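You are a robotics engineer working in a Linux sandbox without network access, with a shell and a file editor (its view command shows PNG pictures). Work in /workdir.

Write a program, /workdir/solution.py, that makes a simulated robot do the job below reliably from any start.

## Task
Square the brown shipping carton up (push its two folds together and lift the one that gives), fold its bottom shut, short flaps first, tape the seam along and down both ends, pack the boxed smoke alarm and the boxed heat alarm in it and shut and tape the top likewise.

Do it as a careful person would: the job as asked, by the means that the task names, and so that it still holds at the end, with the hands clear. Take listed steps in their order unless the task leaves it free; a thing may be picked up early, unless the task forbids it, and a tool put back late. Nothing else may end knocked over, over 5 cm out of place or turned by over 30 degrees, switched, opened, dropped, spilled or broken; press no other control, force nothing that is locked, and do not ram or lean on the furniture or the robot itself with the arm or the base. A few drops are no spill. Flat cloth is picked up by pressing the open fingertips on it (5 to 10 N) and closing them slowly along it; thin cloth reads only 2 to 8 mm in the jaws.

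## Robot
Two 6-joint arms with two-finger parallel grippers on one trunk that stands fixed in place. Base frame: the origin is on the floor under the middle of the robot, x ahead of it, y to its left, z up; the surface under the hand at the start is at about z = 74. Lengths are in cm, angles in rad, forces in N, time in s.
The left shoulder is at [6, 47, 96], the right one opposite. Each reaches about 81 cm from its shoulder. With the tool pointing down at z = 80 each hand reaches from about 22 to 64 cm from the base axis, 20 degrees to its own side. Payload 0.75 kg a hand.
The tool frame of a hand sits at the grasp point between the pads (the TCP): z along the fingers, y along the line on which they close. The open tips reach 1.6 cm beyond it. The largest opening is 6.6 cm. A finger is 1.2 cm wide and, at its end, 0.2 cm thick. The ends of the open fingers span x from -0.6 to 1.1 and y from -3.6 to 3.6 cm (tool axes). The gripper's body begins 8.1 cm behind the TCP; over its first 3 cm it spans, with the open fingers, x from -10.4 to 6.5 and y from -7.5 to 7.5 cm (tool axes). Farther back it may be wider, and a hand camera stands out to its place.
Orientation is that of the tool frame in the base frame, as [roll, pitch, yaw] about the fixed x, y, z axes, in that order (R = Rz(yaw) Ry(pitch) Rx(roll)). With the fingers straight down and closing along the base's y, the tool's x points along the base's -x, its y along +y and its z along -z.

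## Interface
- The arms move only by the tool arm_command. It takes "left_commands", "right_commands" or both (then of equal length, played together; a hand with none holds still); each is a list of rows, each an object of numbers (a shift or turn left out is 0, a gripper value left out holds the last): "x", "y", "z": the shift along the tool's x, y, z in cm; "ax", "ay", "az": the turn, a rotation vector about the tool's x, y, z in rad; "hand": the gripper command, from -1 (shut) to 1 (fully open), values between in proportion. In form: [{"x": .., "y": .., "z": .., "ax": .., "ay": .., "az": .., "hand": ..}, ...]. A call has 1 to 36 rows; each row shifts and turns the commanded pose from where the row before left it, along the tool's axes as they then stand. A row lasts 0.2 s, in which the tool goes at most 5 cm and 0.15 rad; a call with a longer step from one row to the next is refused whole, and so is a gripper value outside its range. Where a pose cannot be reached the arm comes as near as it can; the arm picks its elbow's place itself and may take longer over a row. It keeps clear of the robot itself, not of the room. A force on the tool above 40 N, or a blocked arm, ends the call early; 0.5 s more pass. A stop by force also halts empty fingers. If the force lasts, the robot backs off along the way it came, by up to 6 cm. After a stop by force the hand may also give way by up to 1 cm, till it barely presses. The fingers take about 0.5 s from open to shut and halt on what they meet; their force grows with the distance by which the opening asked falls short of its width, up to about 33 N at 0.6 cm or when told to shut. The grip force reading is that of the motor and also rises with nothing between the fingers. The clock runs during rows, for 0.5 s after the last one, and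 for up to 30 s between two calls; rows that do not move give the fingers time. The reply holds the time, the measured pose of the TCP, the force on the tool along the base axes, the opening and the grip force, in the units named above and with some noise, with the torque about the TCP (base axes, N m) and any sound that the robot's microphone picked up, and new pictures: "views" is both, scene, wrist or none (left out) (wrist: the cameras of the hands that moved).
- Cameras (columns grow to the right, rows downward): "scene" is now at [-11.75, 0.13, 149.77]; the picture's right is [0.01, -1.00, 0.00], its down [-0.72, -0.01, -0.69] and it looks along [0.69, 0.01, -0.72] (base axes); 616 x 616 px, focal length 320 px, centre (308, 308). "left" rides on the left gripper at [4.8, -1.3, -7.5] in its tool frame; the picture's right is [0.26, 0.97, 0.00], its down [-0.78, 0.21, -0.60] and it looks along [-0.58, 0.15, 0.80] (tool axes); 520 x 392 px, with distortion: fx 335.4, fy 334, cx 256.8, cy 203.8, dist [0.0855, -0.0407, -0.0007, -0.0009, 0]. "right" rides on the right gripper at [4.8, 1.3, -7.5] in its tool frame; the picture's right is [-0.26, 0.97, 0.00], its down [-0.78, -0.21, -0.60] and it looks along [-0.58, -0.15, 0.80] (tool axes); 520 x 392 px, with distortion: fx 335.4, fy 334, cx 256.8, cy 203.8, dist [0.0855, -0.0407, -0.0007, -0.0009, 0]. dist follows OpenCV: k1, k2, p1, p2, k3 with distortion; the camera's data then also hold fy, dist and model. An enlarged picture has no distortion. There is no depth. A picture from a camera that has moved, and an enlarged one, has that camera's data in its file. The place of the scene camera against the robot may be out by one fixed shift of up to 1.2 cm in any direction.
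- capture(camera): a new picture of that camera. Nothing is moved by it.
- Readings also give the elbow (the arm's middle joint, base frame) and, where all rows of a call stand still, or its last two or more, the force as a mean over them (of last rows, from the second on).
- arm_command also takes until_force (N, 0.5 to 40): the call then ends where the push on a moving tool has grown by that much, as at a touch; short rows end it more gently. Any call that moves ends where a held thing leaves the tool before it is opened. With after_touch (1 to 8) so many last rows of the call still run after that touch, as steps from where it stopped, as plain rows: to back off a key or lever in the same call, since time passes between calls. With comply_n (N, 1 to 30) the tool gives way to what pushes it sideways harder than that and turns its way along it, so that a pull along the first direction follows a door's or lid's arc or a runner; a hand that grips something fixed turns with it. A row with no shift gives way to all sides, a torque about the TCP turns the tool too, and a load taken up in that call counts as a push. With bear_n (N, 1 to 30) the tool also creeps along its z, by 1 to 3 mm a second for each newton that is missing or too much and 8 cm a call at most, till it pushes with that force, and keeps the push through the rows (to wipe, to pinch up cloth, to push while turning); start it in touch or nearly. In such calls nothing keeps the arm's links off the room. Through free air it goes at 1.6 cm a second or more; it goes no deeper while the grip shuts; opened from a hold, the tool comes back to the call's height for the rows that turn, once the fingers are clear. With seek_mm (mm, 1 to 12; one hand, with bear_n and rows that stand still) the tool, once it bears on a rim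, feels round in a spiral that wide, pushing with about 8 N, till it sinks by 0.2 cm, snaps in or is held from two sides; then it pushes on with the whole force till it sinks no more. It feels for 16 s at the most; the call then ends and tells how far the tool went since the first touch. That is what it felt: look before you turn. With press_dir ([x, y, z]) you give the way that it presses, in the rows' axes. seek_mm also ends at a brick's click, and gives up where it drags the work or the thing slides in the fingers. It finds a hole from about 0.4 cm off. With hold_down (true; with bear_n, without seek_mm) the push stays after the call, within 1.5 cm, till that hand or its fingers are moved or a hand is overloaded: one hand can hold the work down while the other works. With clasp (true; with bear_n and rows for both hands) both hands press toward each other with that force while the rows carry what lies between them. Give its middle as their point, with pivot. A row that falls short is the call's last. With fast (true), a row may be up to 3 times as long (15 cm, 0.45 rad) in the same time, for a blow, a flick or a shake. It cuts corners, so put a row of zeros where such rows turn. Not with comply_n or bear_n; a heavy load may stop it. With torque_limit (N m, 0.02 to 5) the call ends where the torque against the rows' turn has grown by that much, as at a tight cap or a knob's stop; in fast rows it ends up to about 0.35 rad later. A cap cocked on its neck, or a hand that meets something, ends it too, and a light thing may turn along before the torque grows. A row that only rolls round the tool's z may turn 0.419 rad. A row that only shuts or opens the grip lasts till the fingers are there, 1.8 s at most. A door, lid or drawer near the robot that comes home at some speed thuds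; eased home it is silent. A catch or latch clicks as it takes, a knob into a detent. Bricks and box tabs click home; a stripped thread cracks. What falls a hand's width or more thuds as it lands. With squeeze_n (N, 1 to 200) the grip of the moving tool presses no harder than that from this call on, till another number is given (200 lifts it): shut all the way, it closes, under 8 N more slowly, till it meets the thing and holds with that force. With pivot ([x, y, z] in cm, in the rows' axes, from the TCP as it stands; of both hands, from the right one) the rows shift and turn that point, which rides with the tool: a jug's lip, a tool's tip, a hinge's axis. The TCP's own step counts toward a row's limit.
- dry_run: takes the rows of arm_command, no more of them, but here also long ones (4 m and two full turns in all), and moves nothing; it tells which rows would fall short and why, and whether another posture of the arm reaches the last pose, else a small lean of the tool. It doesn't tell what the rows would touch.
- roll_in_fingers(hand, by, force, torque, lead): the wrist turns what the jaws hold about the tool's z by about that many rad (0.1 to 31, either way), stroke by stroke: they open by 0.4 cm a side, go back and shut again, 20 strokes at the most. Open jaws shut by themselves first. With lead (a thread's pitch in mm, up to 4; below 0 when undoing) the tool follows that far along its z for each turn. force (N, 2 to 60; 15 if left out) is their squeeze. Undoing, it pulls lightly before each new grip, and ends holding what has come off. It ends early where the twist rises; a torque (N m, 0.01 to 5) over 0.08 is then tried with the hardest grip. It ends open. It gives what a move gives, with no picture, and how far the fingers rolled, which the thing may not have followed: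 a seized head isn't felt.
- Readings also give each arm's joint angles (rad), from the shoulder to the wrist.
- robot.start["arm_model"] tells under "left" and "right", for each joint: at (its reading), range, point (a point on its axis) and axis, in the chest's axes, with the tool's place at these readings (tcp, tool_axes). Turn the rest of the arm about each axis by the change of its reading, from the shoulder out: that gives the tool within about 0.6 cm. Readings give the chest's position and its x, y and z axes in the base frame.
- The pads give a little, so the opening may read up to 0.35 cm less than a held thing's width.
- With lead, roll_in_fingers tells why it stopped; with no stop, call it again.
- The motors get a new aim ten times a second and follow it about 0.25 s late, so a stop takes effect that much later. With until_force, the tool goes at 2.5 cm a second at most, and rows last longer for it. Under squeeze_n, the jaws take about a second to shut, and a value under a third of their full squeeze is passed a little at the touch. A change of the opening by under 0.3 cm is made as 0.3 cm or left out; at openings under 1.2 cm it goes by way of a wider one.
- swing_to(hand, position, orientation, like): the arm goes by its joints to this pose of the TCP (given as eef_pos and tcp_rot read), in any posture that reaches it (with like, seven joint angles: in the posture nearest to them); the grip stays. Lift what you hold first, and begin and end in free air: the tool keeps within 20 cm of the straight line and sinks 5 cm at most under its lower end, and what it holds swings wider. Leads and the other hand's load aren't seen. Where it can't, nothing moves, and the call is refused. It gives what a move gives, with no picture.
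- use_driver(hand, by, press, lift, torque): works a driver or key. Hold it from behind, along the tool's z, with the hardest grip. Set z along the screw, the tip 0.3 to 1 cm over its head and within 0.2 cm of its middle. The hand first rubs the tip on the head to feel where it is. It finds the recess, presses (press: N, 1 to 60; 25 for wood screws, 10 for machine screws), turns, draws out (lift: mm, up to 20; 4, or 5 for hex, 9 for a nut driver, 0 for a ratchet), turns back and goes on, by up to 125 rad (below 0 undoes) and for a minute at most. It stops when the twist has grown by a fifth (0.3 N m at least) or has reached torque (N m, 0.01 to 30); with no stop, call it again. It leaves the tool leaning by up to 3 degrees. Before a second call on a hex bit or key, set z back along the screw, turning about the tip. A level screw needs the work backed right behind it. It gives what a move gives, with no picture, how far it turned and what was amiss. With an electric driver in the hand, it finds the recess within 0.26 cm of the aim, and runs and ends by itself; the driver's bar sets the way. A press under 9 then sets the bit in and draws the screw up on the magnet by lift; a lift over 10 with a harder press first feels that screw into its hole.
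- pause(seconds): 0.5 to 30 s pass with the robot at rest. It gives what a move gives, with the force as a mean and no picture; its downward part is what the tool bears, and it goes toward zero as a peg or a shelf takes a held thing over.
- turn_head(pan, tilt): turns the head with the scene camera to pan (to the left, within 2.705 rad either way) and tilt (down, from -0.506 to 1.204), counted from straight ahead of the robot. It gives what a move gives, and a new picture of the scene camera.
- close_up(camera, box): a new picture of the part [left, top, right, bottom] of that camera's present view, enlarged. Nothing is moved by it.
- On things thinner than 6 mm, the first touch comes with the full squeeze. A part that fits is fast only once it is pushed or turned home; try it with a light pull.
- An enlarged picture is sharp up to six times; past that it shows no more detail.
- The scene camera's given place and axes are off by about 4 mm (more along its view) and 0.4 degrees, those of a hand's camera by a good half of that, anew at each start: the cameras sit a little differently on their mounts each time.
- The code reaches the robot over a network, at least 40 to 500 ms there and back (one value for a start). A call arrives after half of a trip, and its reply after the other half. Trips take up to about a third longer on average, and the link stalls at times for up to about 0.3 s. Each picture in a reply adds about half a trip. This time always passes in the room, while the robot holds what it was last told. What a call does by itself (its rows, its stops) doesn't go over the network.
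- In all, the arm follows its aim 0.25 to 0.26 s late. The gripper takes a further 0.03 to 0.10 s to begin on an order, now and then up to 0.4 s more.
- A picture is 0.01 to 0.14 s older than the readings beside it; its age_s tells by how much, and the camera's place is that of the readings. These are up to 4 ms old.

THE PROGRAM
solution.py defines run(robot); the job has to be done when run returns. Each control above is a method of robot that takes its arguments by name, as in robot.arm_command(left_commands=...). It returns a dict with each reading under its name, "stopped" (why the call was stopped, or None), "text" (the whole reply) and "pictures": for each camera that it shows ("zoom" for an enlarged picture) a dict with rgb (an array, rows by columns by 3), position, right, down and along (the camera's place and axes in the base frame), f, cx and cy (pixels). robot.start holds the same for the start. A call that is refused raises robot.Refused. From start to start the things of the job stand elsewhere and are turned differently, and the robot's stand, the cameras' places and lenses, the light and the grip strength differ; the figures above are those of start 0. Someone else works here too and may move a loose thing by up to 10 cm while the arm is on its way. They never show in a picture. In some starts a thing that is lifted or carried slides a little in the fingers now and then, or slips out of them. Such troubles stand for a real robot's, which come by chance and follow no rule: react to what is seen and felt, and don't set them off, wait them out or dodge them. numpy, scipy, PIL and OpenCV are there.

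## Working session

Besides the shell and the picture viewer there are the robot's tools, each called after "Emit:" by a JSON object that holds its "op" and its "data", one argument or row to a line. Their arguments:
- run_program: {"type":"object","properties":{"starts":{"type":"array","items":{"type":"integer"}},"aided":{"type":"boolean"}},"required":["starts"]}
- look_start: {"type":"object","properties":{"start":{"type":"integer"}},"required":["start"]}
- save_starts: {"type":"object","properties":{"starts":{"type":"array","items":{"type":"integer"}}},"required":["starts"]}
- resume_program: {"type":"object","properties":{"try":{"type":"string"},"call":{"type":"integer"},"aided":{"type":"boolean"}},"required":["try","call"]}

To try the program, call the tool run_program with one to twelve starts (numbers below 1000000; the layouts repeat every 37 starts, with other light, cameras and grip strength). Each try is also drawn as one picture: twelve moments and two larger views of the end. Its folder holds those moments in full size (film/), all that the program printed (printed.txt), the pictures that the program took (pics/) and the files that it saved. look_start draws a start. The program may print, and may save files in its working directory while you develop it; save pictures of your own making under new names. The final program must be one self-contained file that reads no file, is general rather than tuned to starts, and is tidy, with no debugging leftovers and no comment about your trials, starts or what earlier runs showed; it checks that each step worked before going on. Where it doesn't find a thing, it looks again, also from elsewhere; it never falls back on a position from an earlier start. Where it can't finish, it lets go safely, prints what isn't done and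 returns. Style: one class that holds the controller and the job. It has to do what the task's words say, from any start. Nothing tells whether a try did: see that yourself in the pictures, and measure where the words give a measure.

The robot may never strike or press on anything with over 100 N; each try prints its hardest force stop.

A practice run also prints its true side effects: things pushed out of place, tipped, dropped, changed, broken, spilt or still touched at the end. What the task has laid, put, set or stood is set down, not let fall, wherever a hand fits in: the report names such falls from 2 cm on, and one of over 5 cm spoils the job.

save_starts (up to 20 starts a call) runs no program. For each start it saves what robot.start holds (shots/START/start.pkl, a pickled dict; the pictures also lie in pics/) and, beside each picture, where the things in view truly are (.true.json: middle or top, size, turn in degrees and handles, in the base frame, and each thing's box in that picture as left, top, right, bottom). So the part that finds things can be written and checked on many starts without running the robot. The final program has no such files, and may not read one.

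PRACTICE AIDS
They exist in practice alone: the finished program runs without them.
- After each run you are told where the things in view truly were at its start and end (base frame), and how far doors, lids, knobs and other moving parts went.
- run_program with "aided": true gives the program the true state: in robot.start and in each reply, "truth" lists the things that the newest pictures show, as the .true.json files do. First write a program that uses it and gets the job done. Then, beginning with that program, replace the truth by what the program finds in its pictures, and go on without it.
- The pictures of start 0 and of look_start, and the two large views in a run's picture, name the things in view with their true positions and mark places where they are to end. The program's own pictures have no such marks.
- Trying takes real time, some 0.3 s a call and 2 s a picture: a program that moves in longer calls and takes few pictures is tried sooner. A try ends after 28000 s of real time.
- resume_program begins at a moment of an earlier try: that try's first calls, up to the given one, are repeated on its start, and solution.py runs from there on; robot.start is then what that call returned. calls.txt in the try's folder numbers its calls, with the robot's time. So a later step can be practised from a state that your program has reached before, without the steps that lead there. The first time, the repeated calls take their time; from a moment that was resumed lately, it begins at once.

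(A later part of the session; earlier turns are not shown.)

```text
truly, at the end (base frame, cm): brown shipping carton middle [43.2, -8.0, 80.5], turned -43.0 degrees; boxed smoke alarm middle [41.4, -18.6, 79.9], turned 132.0 degrees; boxed heat alarm middle [33.6, -10.5, 79.9], turned 131.0 degrees; brown shipping carton back top flap middle [34.3, -17.6, 86.8], turned to 90.1 degrees (shut 90.0, open 0.0); brown shipping carton right top flap middle [43.0, -19.8, 86.4], turned to 89.9 degrees (shut 90.0, open 0.0); brown shipping carton back wall middle [31.3, -20.8, 80.5], turned to 90.1 degrees (shut 90.0, open 0.0); brown shipping carton right wall middle [46.2, -22.7, 80.5], turned to 89.9 degrees (shut 90.0, open 0.0); brown shipping carton front top flap middle [40.2, -11.2, 86.8], turned to 90.1 degrees (shut 90.0, open 0.0); brown shipping carton left top flap middle [31.5, -9.0, 86.4], turned to 89.9 degrees (shut 90.0, open 0.0); red tape gun middle [43.0, -54.2, 76.9], turned 0.0 degrees
truly, parts that move: brown shipping carton left bottom flap turns from 90 (shut) to 0 (open) degrees: 0 at the start, 0 to 102.3 on the way, 89.7 at the end; brown shipping carton left wall turns from 90 (shut) to 0 (open) degrees: 2 at the start, 2 to 135 on the way, 89.9 at the end; brown shipping carton front bottom flap turns from 90 (shut) to 0 (open) degrees: 0 at the start, -3.8 to 90.3 on the way, 90 at the end; brown shipping carton back bottom flap turns from 90 (shut) to 0 (open) degrees: 0 at the start, -7.8 to 90.3 on the way, 90 at the end; brown shipping carton left top flap turns from 90 (shut) to 0 (open) degrees: 0 at the start, 0 to 98 on the way, 89.9 at the end; brown shipping carton back wall turns from 90 (shut) to 0 (open) degrees: 178 at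 the start, 45 to 178 on the way, 90.1 at the end; brown shipping carton front top flap turns from 90 (shut) to 0 (open) degrees: 0 at the start, -10.4 to 90.3 on the way, 90.1 at the end; brown shipping carton back top flap turns from 90 (shut) to 0 (open) degrees: 0 at the start, -8.6 to 90.3 on the way, 90.1 at the end

start 186: the program ran to its end; ended at 897 s after 460 calls; force stops 0; side effects: none; picture: runs/174_start186/film.png
truly, at the start (base frame, cm): brown shipping carton middle [47.3, -5.0, 74.2], turned -95.0 degrees; boxed smoke alarm middle [50.3, 18.6, 79.2], turned -113.0 degrees; brown shipping carton inside top [41.6, -4.5, 82.8], turned -95.0 degrees; boxed heat alarm middle [39.5, 30.4, 79.2], turned -177.0 degrees; brown shipping carton left bottom flap middle [37.4, -0.6, 74.9], turned to 0.0 degrees (shut 90.0, open 0.0); brown shipping carton front bottom flap middle [36.7, -4.1, 74.2], turned to 0.0 degrees (shut 90.0, open 0.0); brown shipping carton back bottom flap middle [35.2, -21.0, 75.2], turned to 0.0 degrees (shut 90.0, open 0.0); brown shipping carton left wall middle [47.6, -1.5, 74.9], turned to 2.0 degrees (shut 90.0, open 0.0); brown shipping carton back wall middle [45.8, -21.9, 75.2], turned to 178.0 degrees (shut 90.0, open 0.0); brown shipping carton left top flap middle [57.8, -2.5, 74.9], turned to 0.0 degrees (shut 90.0, open 0.0); brown shipping carton front top flap middle [57.9, -6.0, 74.2], turned to 0.0 degrees (shut 90.0, open 0.0); brown shipping carton back top flap middle [56.4, -22.9, 75.2], turned to 0.0 degrees (shut 90.0, open 0.0)
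truly, at the end (base frame, cm): brown shipping carton middle [43.1, -8.1, 80.5], turned -44.0 degrees; boxed smoke alarm middle [33.9, -10.1, 79.9], turned 138.0 degrees; boxed heat alarm middle [41.4, -18.1, 79.9], turned 138.0 degrees; brown shipping carton back top flap middle [34.3, -17.7, 86.8], turned to 90.1 degrees (shut 90.0, open 0.0); brown shipping carton right top flap middle [42.8, -20.0, 86.4], turned to 90.0 degrees (shut 90.0, open 0.0); brown shipping carton back wall middle [31.3, -20.9, 80.5], turned to 90.9 degrees (shut 90.0, open 0.0); brown shipping carton right wall middle [46.0, -22.9, 80.5], turned to 89.1 degrees (shut 90.0, open 0.0); brown shipping carton front top flap middle [40.1, -11.3, 86.8], turned to 90.3 degrees (shut 90.0, open 0.0); brown shipping carton left top flap middle [31.5, -9.0, 86.4], turned to 90.0 degrees (shut 90.0, open 0.0); red tape gun middle [48.3, -43.0, 76.9], turned 12.0 degrees
truly, parts that move: brown shipping carton left bottom flap turns from 90 (shut) to 0 (open) degrees: 0 at the start, 0 to 103.8 on the way, 89.7 at the end; brown shipping carton front bottom flap turns from 90 (shut) to 0 (open) degrees: 0 at the start, -3.8 to 90.3 on the way, 90 at the end; brown shipping carton back bottom flap turns from 90 (shut) to 0 (open) degrees: 0 at the start, -3.6 to 90.3 on the way, 90 at the end; brown shipping carton left wall turns from 90 (shut) to 0 (open) degrees: 2 at the start, 2 to 135 on the way, 89.1 at the end; brown shipping carton back wall turns from 90 (shut) to 0 (open) degrees: 178 at the start, 45 to 178 on the way, 90.9 at the end; brown shipping carton left top flap turns from 90 (shut) to 0 (open) degrees: 0 at the start, 0 to 98 on the way, 90 at the end; brown shipping carton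 front top flap turns from 90 (shut) to 0 (open) degrees: 0 at the start, -7 to 90.3 on the way, 90.3 at the end; brown shipping carton back top flap turns from 90 (shut) to 0 (open) degrees: 0 at the start, -7.1 to 90.3 on the way, 90.1 at the end

start 187: the program ran to its end; ended at 970 s after 478 calls; force stops 0; side effects: none; picture: runs/174_start187/film.png
truly, at the start (base frame, cm): brown shipping carton middle [41.0, -12.9, 74.2], turned -94.0 degrees; boxed smoke alarm middle [37.1, 12.1, 79.2], turned 104.0 degrees; brown shipping carton inside top [35.3, -12.4, 82.8], turned -94.0 degrees; boxed heat alarm middle [48.4, 7.0, 79.2], turned 112.0 degrees; brown shipping carton back wall middle [39.7, -29.8, 75.2], turned to 178.0 degrees (shut 90.0, open 0.0); brown shipping carton back bottom flap middle [29.1, -29.0, 75.2], turned to 0.0 degrees (shut 90.0, open 0.0); brown shipping carton front bottom flap middle [30.4, -12.1, 74.2], turned to 0.0 degrees (shut 90.0, open 0.0); brown shipping carton left bottom flap middle [31.0, -8.6, 74.9], turned to 0.0 degrees (shut 90.0, open 0.0); brown shipping carton left wall middle [41.2, -9.4, 74.9], turned to 2.0 degrees (shut 90.0, open 0.0); brown shipping carton back top flap middle [50.3, -30.6, 75.2], turned to 0.0 degrees (shut 90.0, open 0.0); brown shipping carton front top flap middle [51.6, -13.6, 74.2], turned to 0.0 degrees (shut 90.0, open 0.0); brown shipping carton left top flap middle [51.5, -10.1, 74.9], turned to 0.0 degrees (shut 90.0, open 0.0); carton leaflet middle [73.4, -24.6, 87.3], turned -106.0 degrees
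truly, at the end (base frame, cm): brown shipping carton middle [42.7, -8.1, 80.5], turned -41.0 degrees; boxed smoke alarm middle [40.9, -18.4, 79.9], turned 132.0 degrees; boxed heat alarm middle [33.0, -10.8, 79.9], turned 132.0 degrees; brown shipping carton back top flap middle [34.1, -18.0, 86.8], turned to 90.2 degrees (shut 90.0, open 0.0); brown shipping carton right top flap middle [42.9, -19.9, 86.4], turned to 90.0 degrees (shut 90.0, open 0.0); brown shipping carton back wall middle [31.2, -21.2, 80.5], turned to 90.2 degrees (shut 90.0, open 0.0); brown shipping carton front top flap middle [39.8, -11.4, 86.8], turned to 90.3 degrees (shut 90.0, open 0.0); brown shipping carton right wall middle [46.1, -22.7, 80.5], turned to 89.8 degrees (shut 90.0, open 0.0); brown shipping carton left top flap middle [31.1, -9.5, 86.4], turned to 90.0 degrees (shut 90.0, open 0.0)
truly, parts that move: brown shipping carton back wall turns from 90 (shut) to 0 (open) degrees: 178 at the start, 45 to 178 on the way, 90.2 at the end; brown shipping carton back bottom flap turns from 90 (shut) to 0 (open) degrees: 0 at the start, -5.2 to 90.3 on the way, 90 at the end; brown shipping carton front bottom flap turns from 90 (shut) to 0 (open) degrees: 0 at the start, -2.6 to 90.3 on the way, 90 at the end; brown shipping carton left bottom flap turns from 90 (shut) to 0 (open) degrees: 0 at the start, 0 to 103.9 on the way, 89.7 at the end; brown shipping carton left wall turns from 90 (shut) to 0 (open) degrees: 2 at the start, 2 to 135 on the way, 89.8 at the end; brown shipping carton back top flap turns from 90 (shut) to 0 (open) degrees: 0 at the start, -7.7 to 90.3 on the way, 90.2 at the end; brown shipping carton front top flap turns from 90 (shut) to 0 (open) degrees: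 0 at the start, -10.2 to 90.3 on the way, 90.3 at the end; brown shipping carton left top flap turns from 90 (shut) to 0 (open) degrees: 0 at the start, -0.4 to 97.8 on the way, 90 at the end

start 188: the program ran to its end; ended at 988 s after 466 calls; force stops 0; side effects: none; picture: runs/174_start188/film.png
truly, at the start (base frame, cm): brown shipping carton middle [39.5, -11.6, 74.2], turned -80.0 degrees; boxed smoke alarm middle [28.8, 9.6, 79.2], turned -124.0 degrees; brown shipping carton inside top [33.9, -12.7, 82.8], turned -80.0 degrees; boxed heat alarm middle [42.1, 13.9, 79.2], turned -58.0 degrees; brown shipping carton left bottom flap middle [28.8, -10.0, 74.9], turned to 0.0 degrees (shut 90.0, open 0.0); brown shipping carton front bottom flap middle [29.1, -13.6, 74.2], turned to 0.0 degrees (shut 90.0, open 0.0); brown shipping carton left wall middle [38.9, -8.2, 74.9], turned to 2.0 degrees (shut 90.0, open 0.0); brown shipping carton back bottom flap middle [32.2, -30.3, 75.2], turned to 0.0 degrees (shut 90.0, open 0.0); brown shipping carton left top flap middle [49.0, -6.3, 74.9], turned to 0.0 degrees (shut 90.0, open 0.0); brown shipping carton back wall middle [42.6, -28.3, 75.2], turned to 178.0 degrees (shut 90.0, open 0.0); brown shipping carton front top flap middle [50.0, -9.7, 74.2], turned to 0.0 degrees (shut 90.0, open 0.0); brown shipping carton back top flap middle [53.1, -26.4, 75.2], turned to 0.0 degrees (shut 90.0, open 0.0); carton leaflet middle [69.8, -7.0, 87.3], turned -77.0 degrees
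truly, at the end (base frame, cm): brown shipping carton middle [43.3, -8.4, 80.5], turned -44.0 degrees; boxed smoke alarm middle [41.4, -18.1, 79.9], turned 134.0 degrees; boxed heat alarm middle [33.7, -10.4, 79.9], turned -45.0 degrees; brown shipping carton back top flap middle [34.2, -17.8, 86.8], turned to 90.1 degrees (shut 90.0, open 0.0); brown shipping carton right top flap middle [42.8, -20.2, 86.4], turned to 90.0 degrees (shut 90.0, open 0.0); brown shipping carton back wall middle [31.2, -20.9, 80.5], turned to 90.3 degrees (shut 90.0, open 0.0); brown shipping carton right wall middle [45.9, -23.2, 80.5], turned to 89.7 degrees (shut 90.0, open 0.0); brown shipping carton front top flap middle [40.3, -11.5, 86.8], turned to 90.3 degrees (shut 90.0, open 0.0); brown shipping carton left top flap middle [31.6, -9.1, 86.4], turned to 90.0 degrees (shut 90.0, open 0.0); red tape gun middle [43.3, -54.1, 76.9], turned 4.0 degrees
truly, parts that move: brown shipping carton left bottom flap turns from 90 (shut) to 0 (open) degrees: 0 at the start, 0 to 105.2 on the way, 89.7 at the end; brown shipping carton front bottom flap turns from 90 (shut) to 0 (open) degrees: 0 at the start, -3.9 to 90.3 on the way, 90 at the end; brown shipping carton left wall turns from 90 (shut) to 0 (open) degrees: 2 at the start, 2 to 135 on the way, 89.7 at the end; brown shipping carton back bottom flap turns from 90 (shut) to 0 (open) degrees: 0 at the start, -4.3 to 90.3 on the way, 90 at the end; brown shipping carton left top flap turns from 90 (shut) to 0 (open) degrees: 0 at the start, 0 to 97.9 on the way, 90 at the end; brown shipping carton back wall turns from 90 (shut) to 0 (open) degrees: 178 at the start, 45 to 178 on the way, 90.3 at the end; brown shipping carton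 front top flap turns from 90 (shut) to 0 (open) degrees: 0 at the start, -8.3 to 90.3 on the way, 90.3 at the end; brown shipping carton back top flap turns from 90 (shut) to 0 (open) degrees: 0 at the start, -6.1 to 90.3 on the way, 90.1 at the end

start 189: the program ran to its end; ended at 923 s after 534 calls; force stops 0; side effects: none; picture: runs/174_start189/film.png
truly, at the start (base frame, cm): brown shipping carton middle [44.0, -15.5, 74.2], turned -90.0 degrees; boxed smoke alarm middle [33.6, 9.0, 79.2], turned 22.0 degrees; brown shipping carton inside top [38.3, -15.5, 82.8], turned -90.0 degrees; boxed heat alarm middle [51.7, 17.3, 79.2], turned 48.0 degrees; brown shipping carton left bottom flap middle [33.8, -12.0, 74.9], turned to 0.0 degrees (shut 90.0, open 0.0); brown shipping carton front bottom flap middle [33.4, -15.5, 74.2], turned to 0.0 degrees (shut 90.0, open 0.0); brown shipping carton left wall middle [44.0, -12.0, 74.9], turned to 2.0 degrees (shut 90.0, open 0.0); brown shipping carton back bottom flap middle [33.4, -32.5, 75.2], turned to 0.0 degrees (shut 90.0, open 0.0); brown shipping carton back wall middle [44.0, -32.5, 75.2], turned to 178.0 degrees (shut 90.0, open 0.0); brown shipping carton left top flap middle [54.2, -12.0, 74.9], turned to 0.0 degrees (shut 90.0, open 0.0); brown shipping carton front top flap middle [54.6, -15.5, 74.2], turned to 0.0 degrees (shut 90.0, open 0.0); brown shipping carton back top flap middle [54.6, -32.5, 75.2], turned to 0.0 degrees (shut 90.0, open 0.0)
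truly, at the end (base frame, cm): brown shipping carton middle [43.6, -7.8, 80.5], turned -42.0 degrees; boxed smoke alarm middle [42.4, -17.4, 79.9], turned -38.0 degrees; brown shipping carton inside top [37.9, -14.3, 74.8], turned -42.0 degrees; boxed heat alarm middle [33.1, -9.7, 79.9], turned 143.0 degrees; brown shipping carton back top flap middle [35.0, -17.6, 86.8], turned to 90.1 degrees (shut 90.0, open 0.0); brown shipping carton right top flap middle [43.8, -19.5, 86.4], turned to 90.0 degrees (shut 90.0, open 0.0); brown shipping carton back wall middle [32.1, -20.8, 80.5], turned to 90.2 degrees (shut 90.0, open 0.0); brown shipping carton right wall middle [47.0, -22.4, 80.5], turned to 89.8 degrees (shut 90.0, open 0.0); brown shipping carton front top flap middle [40.8, -11.0, 86.8], turned to 90.3 degrees (shut 90.0, open 0.0); brown shipping carton left top flap middle [32.0, -9.1, 86.4], turned to 90.0 degrees (shut 90.0, open 0.0); red tape gun middle [47.9, -58.8, 76.9], turned 7.0 degrees
truly, parts that move: brown shipping carton left bottom flap turns from 90 (shut) to 0 (open) degrees: 0 at the start, -0.1 to 102.6 on the way, 89.7 at the end; brown shipping carton front bottom flap turns from 90 (shut) to 0 (open) degrees: 0 at the start, -4.6 to 90.3 on the way, 90 at the end; brown shipping carton left wall turns from 90 (shut) to 0 (open) degrees: 2 at the start, 2 to 135 on the way, 89.8 at the end; brown shipping carton back bottom flap turns from 90 (shut) to 0 (open) degrees: 0 at the start, -1.5 to 90.3 on the way, 90 at the end; brown shipping carton back wall turns from 90 (shut) to 0 (open) degrees: 178 at the start, 45 to 178 on the way, 90.2 at the end; brown shipping carton left top flap turns from 90 (shut) to 0 (open) degrees: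 0 at the start, 0 to 97.9 on the way, 90 at the end; brown shipping carton front top flap turns from 90 (shut) to 0 (open) degrees: 0 at the start, -5.6 to 90.3 on the way, 90.3 at the end; brown shipping carton back top flap turns from 90 (shut) to 0 (open) degrees: 0 at the start, -7.9 to 90.3 on the way, 90.1 at the end

start 190: the program ran to its end; ended at 932 s after 488 calls; force stops 0; side effects: none; picture: runs/174_start190/film.png
truly, at the start (base frame, cm): boxed smoke alarm middle [30.8, 4.6, 79.2], turned 70.0 degrees; brown shipping carton inside top [29.3, -26.7, 82.8], turned -62.0 degrees; boxed heat alarm middle [48.6, 4.4, 79.2], turned 162.0 degrees; brown shipping carton left top flap middle [41.7, -16.1, 74.9], turned to 0.0 degrees (shut 90.0, open 0.0); brown shipping carton left wall middle [32.7, -20.9, 74.9], turned to 2.0 degrees (shut 90.0, open 0.0); brown shipping carton front top flap middle [43.7, -19.0, 74.2], turned to 0.0 degrees (shut 90.0, open 0.0); brown shipping carton left bottom flap middle [23.6, -25.7, 74.9], turned to 0.0 degrees (shut 90.0, open 0.0); brown shipping carton front bottom flap middle [24.9, -29.0, 74.2], turned to 0.0 degrees (shut 90.0, open 0.0); brown shipping carton back wall middle [42.3, -39.0, 75.2], turned to 178.0 degrees (shut 90.0, open 0.0); brown shipping carton back bottom flap middle [32.9, -44.0, 75.2], turned to 0.0 degrees (shut 90.0, open 0.0); brown shipping carton back top flap middle [51.7, -34.1, 75.2], turned to -0.0 degrees (shut 90.0, open 0.0)
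truly, at the end (base frame, cm): brown shipping carton middle [43.5, -8.5, 80.5], turned -43.0 degrees; boxed smoke alarm middle [41.4, -18.5, 79.9], turned -45.0 degrees; boxed heat alarm middle [33.5, -10.8, 79.9], turned -45.0 degrees; brown shipping carton back top flap middle [34.5, -18.1, 86.8], turned to 90.1 degrees (shut 90.0, open 0.0); brown shipping carton right top flap middle [43.2, -20.3, 86.4], turned to 90.0 degrees (shut 90.0, open 0.0); brown shipping carton back wall middle [31.6, -21.2, 80.5], turned to 90.3 degrees (shut 90.0, open 0.0); brown shipping carton front top flap middle [40.5, -11.7, 86.8], turned to 90.3 degrees (shut 90.0, open 0.0); brown shipping carton right wall middle [46.4, -23.3, 80.5], turned to 89.7 degrees (shut 90.0, open 0.0); brown shipping carton left top flap middle [31.8, -9.5, 86.4], turned to 90.0 degrees (shut 90.0, open 0.0)
truly, parts that move: brown shipping carton left top flap turns from 90 (shut) to 0 (open) degrees: 0 at the start, 0 to 97.9 on the way, 90 at the end; brown shipping carton left wall turns from 90 (shut) to 0 (open) degrees: 2 at the start, 2 to 135 on the way, 89.7 at the end; brown shipping carton front top flap turns from 90 (shut) to 0 (open) degrees: 0 at the start, -9 to 90.3 on the way, 90.3 at the end; brown shipping carton left bottom flap turns from 90 (shut) to 0 (open) degrees: 0 at the start, 0 to 100.3 on the way, 89.7 at the end; brown shipping carton front bottom flap turns from 90 (shut) to 0 (open) degrees: 0 at the start, -1.5 to 90.3 on the way, 90 at the end; brown shipping carton back wall turns from 90 (shut) to 0 (open) degrees: 178 at the start, 45 to 178 on the way, 90.3 at the end; brown shipping carton back bottom flap turns from 90 (shut) to 0 (open) degrees: 0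 at the start, -4.4 to 90.3 on the way, 90 at the end; brown shipping carton back top flap turns from 90 (shut) to 0 (open) degrees: -0 at the start, -7 to 90.3 on the way, 90.1 at the end

start 191: the program ran to its end; ended at 899 s after 490 calls; force stops 0; side effects: none; picture: runs/174_start191/film.png
truly, at the start (base frame, cm): boxed smoke alarm middle [34.6, 13.0, 79.2], turned -4.0 degrees; brown shipping carton inside top [30.9, -10.6, 82.8], turned -82.0 degrees; boxed heat alarm middle [49.8, 16.8, 79.2], turned -153.0 degrees; brown shipping carton front bottom flap middle [26.0, -11.3, 74.2], turned to 0.0 degrees (shut 90.0, open 0.0); brown shipping carton left bottom flap middle [25.9, -7.8, 74.9], turned to 0.0 degrees (shut 90.0, open 0.0); brown shipping carton back bottom flap middle [28.4, -28.2, 75.2], turned to 0.0 degrees (shut 90.0, open 0.0); brown shipping carton left wall middle [36.1, -6.4, 74.9], turned to 2.0 degrees (shut 90.0, open 0.0); brown shipping carton back wall middle [39.0, -26.7, 75.2], turned to 178.0 degrees (shut 90.0, open 0.0); brown shipping carton left top flap middle [46.2, -4.9, 74.9], turned to 0.0 degrees (shut 90.0, open 0.0); brown shipping carton front top flap middle [47.1, -8.3, 74.2], turned to 0.0 degrees (shut 90.0, open 0.0); brown shipping carton back top flap middle [49.5, -25.1, 75.2], turned to 0.0 degrees (shut 90.0, open 0.0); carton leaflet middle [65.9, -23.1, 87.3], turned -88.0 degrees
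truly, at the end (base frame, cm): brown shipping carton middle [42.6, -7.9, 80.5], turned -41.0 degrees; brown shipping carton back top flap middle [34.3, -18.0, 86.8], turned to 90.1 degrees (shut 90.0, open 0.0); brown shipping carton right top flap middle [42.9, -19.8, 86.4], turned to 90.0 degrees (shut 90.0, open 0.0); brown shipping carton back wall middle [31.5, -21.3, 80.5], turned to 91.4 degrees (shut 90.0, open 0.0); brown shipping carton right wall middle [46.3, -22.6, 80.5], turned to 88.6 degrees (shut 90.0, open 0.0); brown shipping carton front top flap middle [39.7, -11.2, 86.8], turned to 90.3 degrees (shut 90.0, open 0.0); brown shipping carton left top flap middle [31.2, -9.4, 86.4], turned to 90.0 degrees (shut 90.0, open 0.0); red tape gun middle [43.3, -54.0, 76.9], turned 5.0 degrees
truly, parts that move: brown shipping carton front bottom flap turns from 90 (shut) to 0 (open) degrees: 0 at the start, -4.2 to 90.3 on the way, 90 at the end; brown shipping carton left bottom flap turns from 90 (shut) to 0 (open) degrees: 0 at the start, 0 to 94.8 on the way, 89.7 at the end; brown shipping carton back bottom flap turns from 90 (shut) to 0 (open) degrees: 0 at the start, -4.3 to 90.3 on the way, 90 at the end; brown shipping carton left wall turns from 90 (shut) to 0 (open) degrees: 2 at the start, 2 to 134.3 on the way, 88.6 at the end; brown shipping carton back wall turns from 90 (shut) to 0 (open) degrees: 178 at the start, 45.7 to 178 on the way, 91.4 at the end; brown shipping carton left top flap turns from 90 (shut) to 0 (open) degrees: 0 at the start, 0 to 97.9 on the way, 90 at the end; brown shipping carton front top flap turns from 90 (shut) to 0 (open) degrees: 0 at the start, -8.6 to 90.3 on the way, 90.3 at the end; brown shipping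 carton back top flap turns from 90 (shut) to 0 (open) degrees: 0 at the start, -8.5 to 90.3 on the way, 90.1 at the end

start 192: the program ran to its end; ended at 840 s after 460 calls; force stops 0; side effects: none; picture: runs/174_start192/film.png
truly, at the start (base frame, cm): brown shipping carton middle [46.4, -9.3, 74.2], turned -88.0 degrees; boxed smoke alarm middle [32.0, 12.8, 79.2], turned -106.0 degrees; brown shipping carton inside top [40.7, -9.5, 82.8], turned -88.0 degrees; boxed heat alarm middle [59.5, 14.0, 79.2], turned -62.0 degrees; brown shipping carton left bottom flap middle [36.0, -6.2, 74.9], turned to 0.0 degrees (shut 90.0, open 0.0); brown shipping carton front bottom flap middle [35.8, -9.7, 74.2], turned to 0.0 degrees (shut 90.0, open 0.0); brown shipping carton left wall middle [46.3, -5.8, 74.9], turned to 2.0 degrees (shut 90.0, open 0.0); brown shipping carton back bottom flap middle [36.5, -26.7, 75.2], turned to 0.0 degrees (shut 90.0, open 0.0); brown shipping carton back wall middle [47.1, -26.3, 75.2], turned to 178.0 degrees (shut 90.0, open 0.0); brown shipping carton left top flap middle [56.5, -5.4, 74.9], turned to 0.0 degrees (shut 90.0, open 0.0); brown shipping carton front top flap middle [57.0, -8.9, 74.2], turned to 0.0 degrees (shut 90.0, open 0.0); brown shipping carton back top flap middle [57.7, -25.9, 75.2], turned to 0.0 degrees (shut 90.0, open 0.0)
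truly, at the end (base frame, cm): brown shipping carton middle [43.3, -7.9, 80.5], turned -43.0 degrees; brown shipping carton back top flap middle [34.5, -17.5, 86.8], turned to 90.1 degrees (shut 90.0, open 0.0); brown shipping carton right top flap middle [43.2, -19.6, 86.4], turned to 90.0 degrees (shut 90.0, open 0.0); brown shipping carton back wall middle [31.6, -20.7, 80.5], turned to 90.3 degrees (shut 90.0, open 0.0); brown shipping carton right wall middle [46.4, -22.6, 80.5], turned to 89.7 degrees (shut 90.0, open 0.0); brown shipping carton front top flap middle [40.4, -11.1, 86.8], turned to 90.3 degrees (shut 90.0, open 0.0); brown shipping carton left top flap middle [31.7, -8.9, 86.4], turned to 90.0 degrees (shut 90.0, open 0.0); red tape gun middle [48.4, -49.0, 76.9], turned 3.0 degrees
truly, parts that move: brown shipping carton left bottom flap turns from 90 (shut) to 0 (open) degrees: 0 at the start, 0 to 103.5 on the way, 89.7 at the end; brown shipping carton front bottom flap turns from 90 (shut) to 0 (open) degrees: 0 at the start, -5.4 to 90.3 on the way, 90 at the end; brown shipping carton left wall turns from 90 (shut) to 0 (open) degrees: 2 at the start, 2 to 135 on the way, 89.7 at the end; brown shipping carton back bottom flap turns from 90 (shut) to 0 (open) degrees: 0 at the start, -3.9 to 90.3 on the way, 90 at the end; brown shipping carton back wall turns from 90 (shut) to 0 (open) degrees: 178 at the start, 45 to 178 on the way, 90.3 at the end; brown shipping carton left top flap turns from 90 (shut) to 0 (open) degrees: 0 at the start, 0 to 97.9 on the way, 90 at the end; brown shipping carton front top flap turns from 90 (shut) to 0 (open) degrees: 0 at the start, -8.2 to 90.3 on the way, 90.3 at the end; brown shipping carton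 back top flap turns from 90 (shut) to 0 (open) degrees: 0 at the start, -7.5 to 90.3 on the way, 90.1 at the end

start 193: the program ran to its end; ended at 945 s after 495 calls; force stops 0; side effects: none; picture: runs/174_start193/film.png
truly, at the start (base frame, cm): brown shipping carton middle [43.1, -10.9, 74.2], turned -87.0 degrees; boxed smoke alarm middle [37.8, 15.8, 79.2], turned 49.0 degrees; brown shipping carton inside top [37.4, -11.1, 82.8], turned -87.0 degrees; boxed heat alarm middle [59.3, 13.3, 79.2], turned 152.0 degrees; brown shipping carton left bottom flap middle [32.7, -7.9, 74.9], turned to 0.0 degrees (shut 90.0, open 0.0); brown shipping carton front bottom flap middle [32.5, -11.4, 74.2], turned to 0.0 degrees (shut 90.0, open 0.0); brown shipping carton left wall middle [42.9, -7.4, 74.9], turned to 2.0 degrees (shut 90.0, open 0.0); brown shipping carton back bottom flap middle [33.4, -28.4, 75.2], turned to 0.0 degrees (shut 90.0, open 0.0); brown shipping carton back wall middle [44.0, -27.8, 75.2], turned to 178.0 degrees (shut 90.0, open 0.0); brown shipping carton left top flap middle [53.2, -6.8, 74.9], turned to 0.0 degrees (shut 90.0, open 0.0); brown shipping carton front top flap middle [53.7, -10.3, 74.2], turned to 0.0 degrees (shut 90.0, open 0.0); brown shipping carton back top flap middle [54.6, -27.3, 75.2], turned to 0.0 degrees (shut 90.0, open 0.0)
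truly, at the end (base frame, cm): brown shipping carton middle [43.4, -7.9, 80.5], turned -42.0 degrees; brown shipping carton back top flap middle [34.7, -17.6, 86.8], turned to 90.1 degrees (shut 90.0, open 0.0); brown shipping carton right top flap middle [43.5, -19.6, 86.4], turned to 90.0 degrees (shut 90.0, open 0.0); brown shipping carton back wall middle [31.8, -20.9, 80.5], turned to 90.1 degrees (shut 90.0, open 0.0); brown shipping carton right wall middle [46.7, -22.5, 80.5], turned to 89.9 degrees (shut 90.0, open 0.0); brown shipping carton front top flap middle [40.5, -11.1, 86.8], turned to 90.2 degrees (shut 90.0, open 0.0); brown shipping carton left top flap middle [31.7, -9.1, 86.4], turned to 90.0 degrees (shut 90.0, open 0.0); red tape gun middle [43.2, -53.5, 76.9], turned 6.0 degrees
truly, parts that move: brown shipping carton left bottom flap turns from 90 (shut) to 0 (open) degrees: 0 at the start, 0 to 101.6 on the way, 89.7 at the end; brown shipping carton front bottom flap turns from 90 (shut) to 0 (open) degrees: 0 at the start, -6.5 to 90.3 on the way, 90 at the end; brown shipping carton left wall turns from 90 (shut) to 0 (open) degrees: 2 at the start, 2 to 135 on the way, 89.9 at the end; brown shipping carton back bottom flap turns from 90 (shut) to 0 (open) degrees: 0 at the start, -3.3 to 90.3 on the way, 90 at the end; brown shipping carton back wall turns from 90 (shut) to 0 (open) degrees: 178 at the start, 45 to 178 on the way, 90.1 at the end; brown shipping carton left top flap turns from 90 (shut) to 0 (open) degrees: 0 at the start, -0.1 to 97.9 on the way, 90 at the end; brown shipping carton front top flap turns from 90 (shut) to 0 (open) degrees: 0 at the start, -7.4 to 90.2 on the way, 90.2 at the end; brown shipping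 carton back top flap turns from 90 (shut) to 0 (open) degrees: 0 at the start, -8.7 to 90.3 on the way, 90.1 at the end
```

```bash
cd /workdir && cmp solution.py final_174.py && echo same && cat ends.py && ls -d *174* | head -30
```

```text
same
import cv2,glob,sys,numpy as np
# ends.py RUN -> m.png: the two large end views of each try
ims=[]
for d in sorted(glob.glob('runs/%s_start*'%sys.argv[1]))[int(sys.argv[2]) if len(sys.argv)>2 else 0:][:6]:
    im=cv2.imread(d+'/film.png'); e=im[-480:]
    e=cv2.resize(e,(853,320),interpolation=cv2.INTER_AREA); cv2.putText(e,d.split('start')[1],(4,310),0,0.8,(0,255,255),2); ims.append(e)
while len(ims)%2: ims.append(ims[0]*0)
cv2.imwrite('m.png',np.vstack([np.hstack(ims[i:i+2]) for i in range(0,len(ims),2)]))
final_174.py
src_174
```

```bash
cd /workdir && ls -d runs/174_* && for d in runs/174_*; do echo "== $d: $(wc -c < $d/printed.txt)"; cat $d/printed.txt | head -5; done; python3 ends.py 174 0 && cp m.png m_a.png && python3 ends.py 174 6 && cp m.png m_b.png
```

```text
runs/174_start182
runs/174_start183
runs/174_start184
runs/174_start185
runs/174_start186
runs/174_start187
runs/174_start188
runs/174_start189
runs/174_start190
runs/174_start191
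runs/174_start192
runs/174_start193
== runs/174_start182: 0
== runs/174_start183: 0
== runs/174_start184: 0
== runs/174_start185: 0
== runs/174_start186: 0
== runs/174_start187: 0
== runs/174_start188: 0
== runs/174_start189: 0
== runs/174_start190: 0
== runs/174_start191: 0
== runs/174_start192: 0
== runs/174_start193: 0
```

View /workdir/m_a.png

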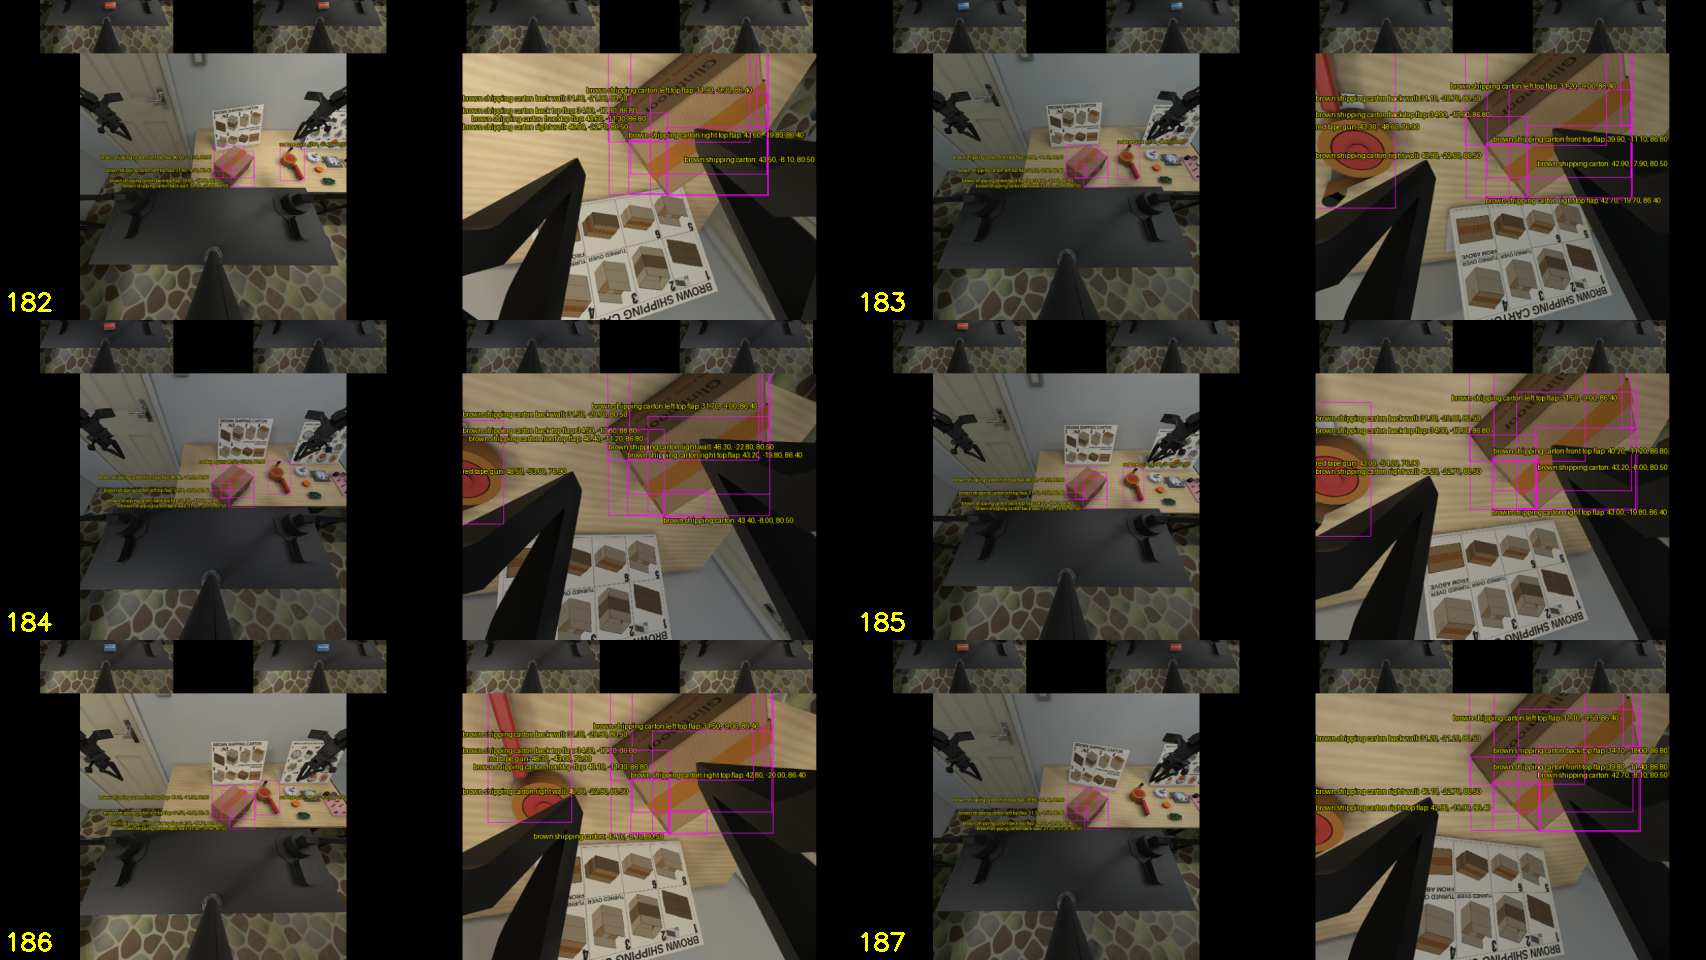

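View /workdir/m_b.png

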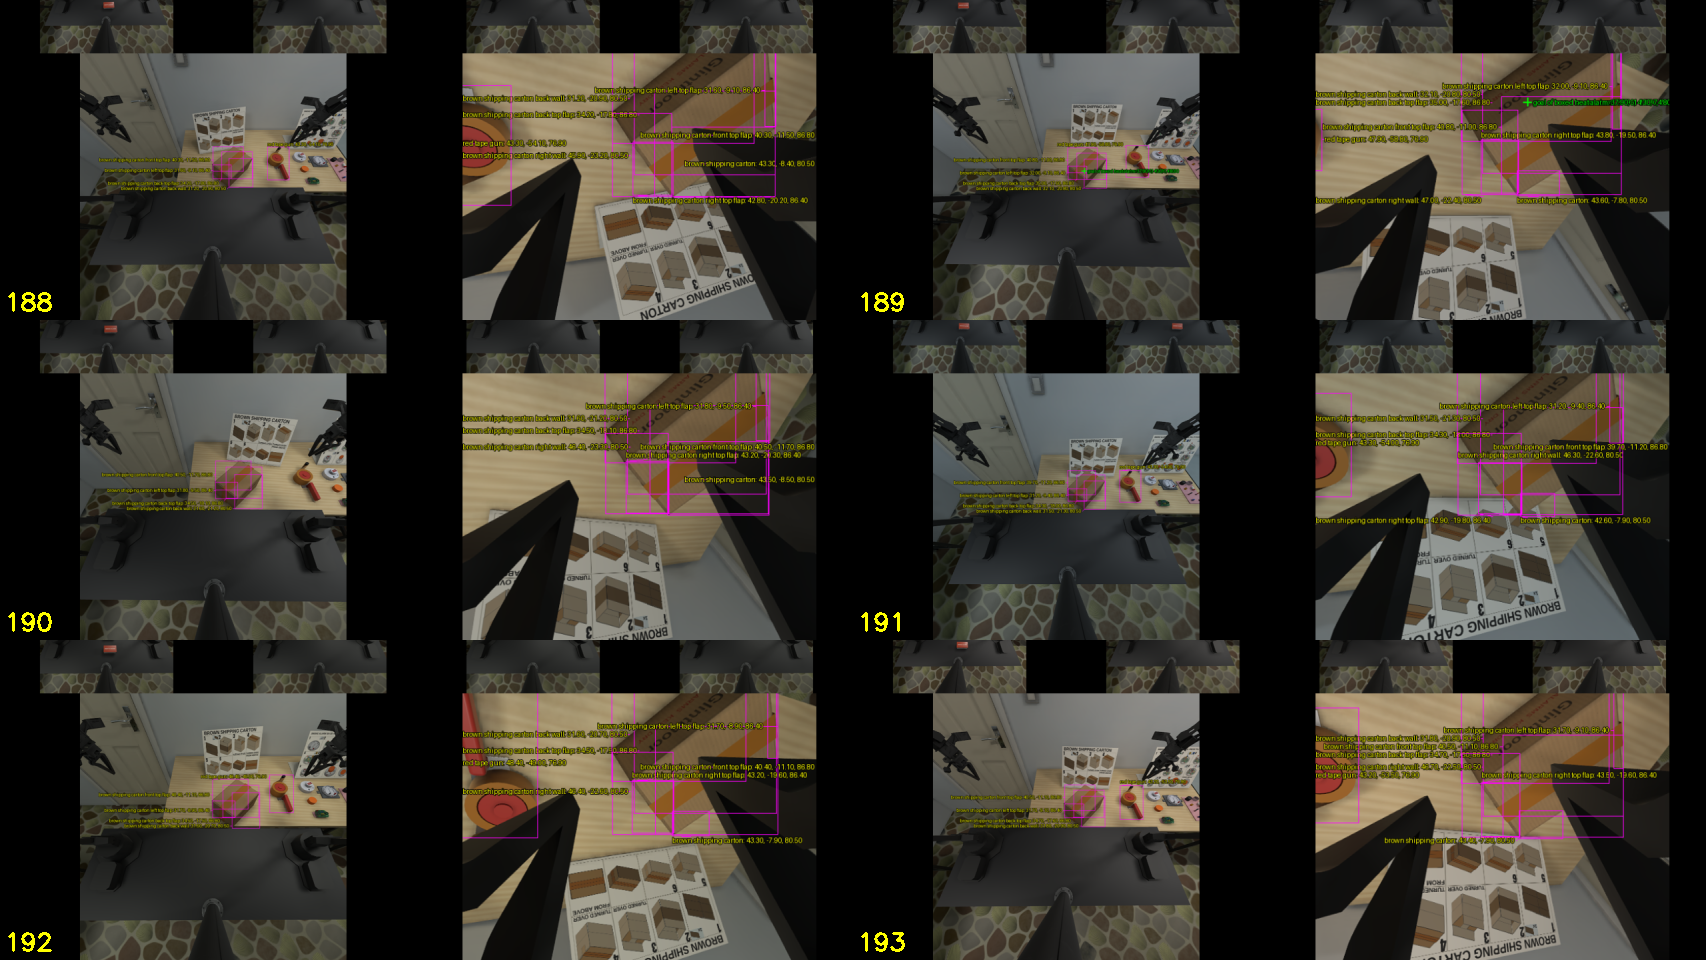

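```bash
cd /workdir && ls runs/174_start183 && ls runs/174_start183/pics | tail -20 && for d in runs/174_*; do echo "== $d $(wc -l < $d/calls.txt)"; done; head -5 runs/174_start183/calls.txt; grep -n -i -E "stop|thud|force|left the|slip" runs/174_start183/calls.txt | cut -c1-220 | head -40
```

```text
calls.txt
film
film.png
pics
printed.txt
solution.py
480_zoom.json
480_zoom.png
482_zoom.json
482_zoom.png
483_scene.json
483_scene.png
484_zoom.json
484_zoom.png
490_zoom.json
490_zoom.png
496_zoom.json
496_zoom.png
546_zoom.json
546_zoom.png
547_zoom.json
547_zoom.png
548_scene.json
548_scene.png
549_zoom.json
549_zoom.png
== runs/174_start182 469
== runs/174_start183 499
== runs/174_start184 473
== runs/174_start185 487
== runs/174_start186 460
== runs/174_start187 478
== runs/174_start188 466
== runs/174_start189 534
== runs/174_start190 488
== runs/174_start191 490
== runs/174_start192 460
== runs/174_start193 495
1 0.9 s swing_to
2 2.0 s swing_to
3 6.2 s arm_command
4 7.7 s turn_head
5 14.3 s arm_command
```

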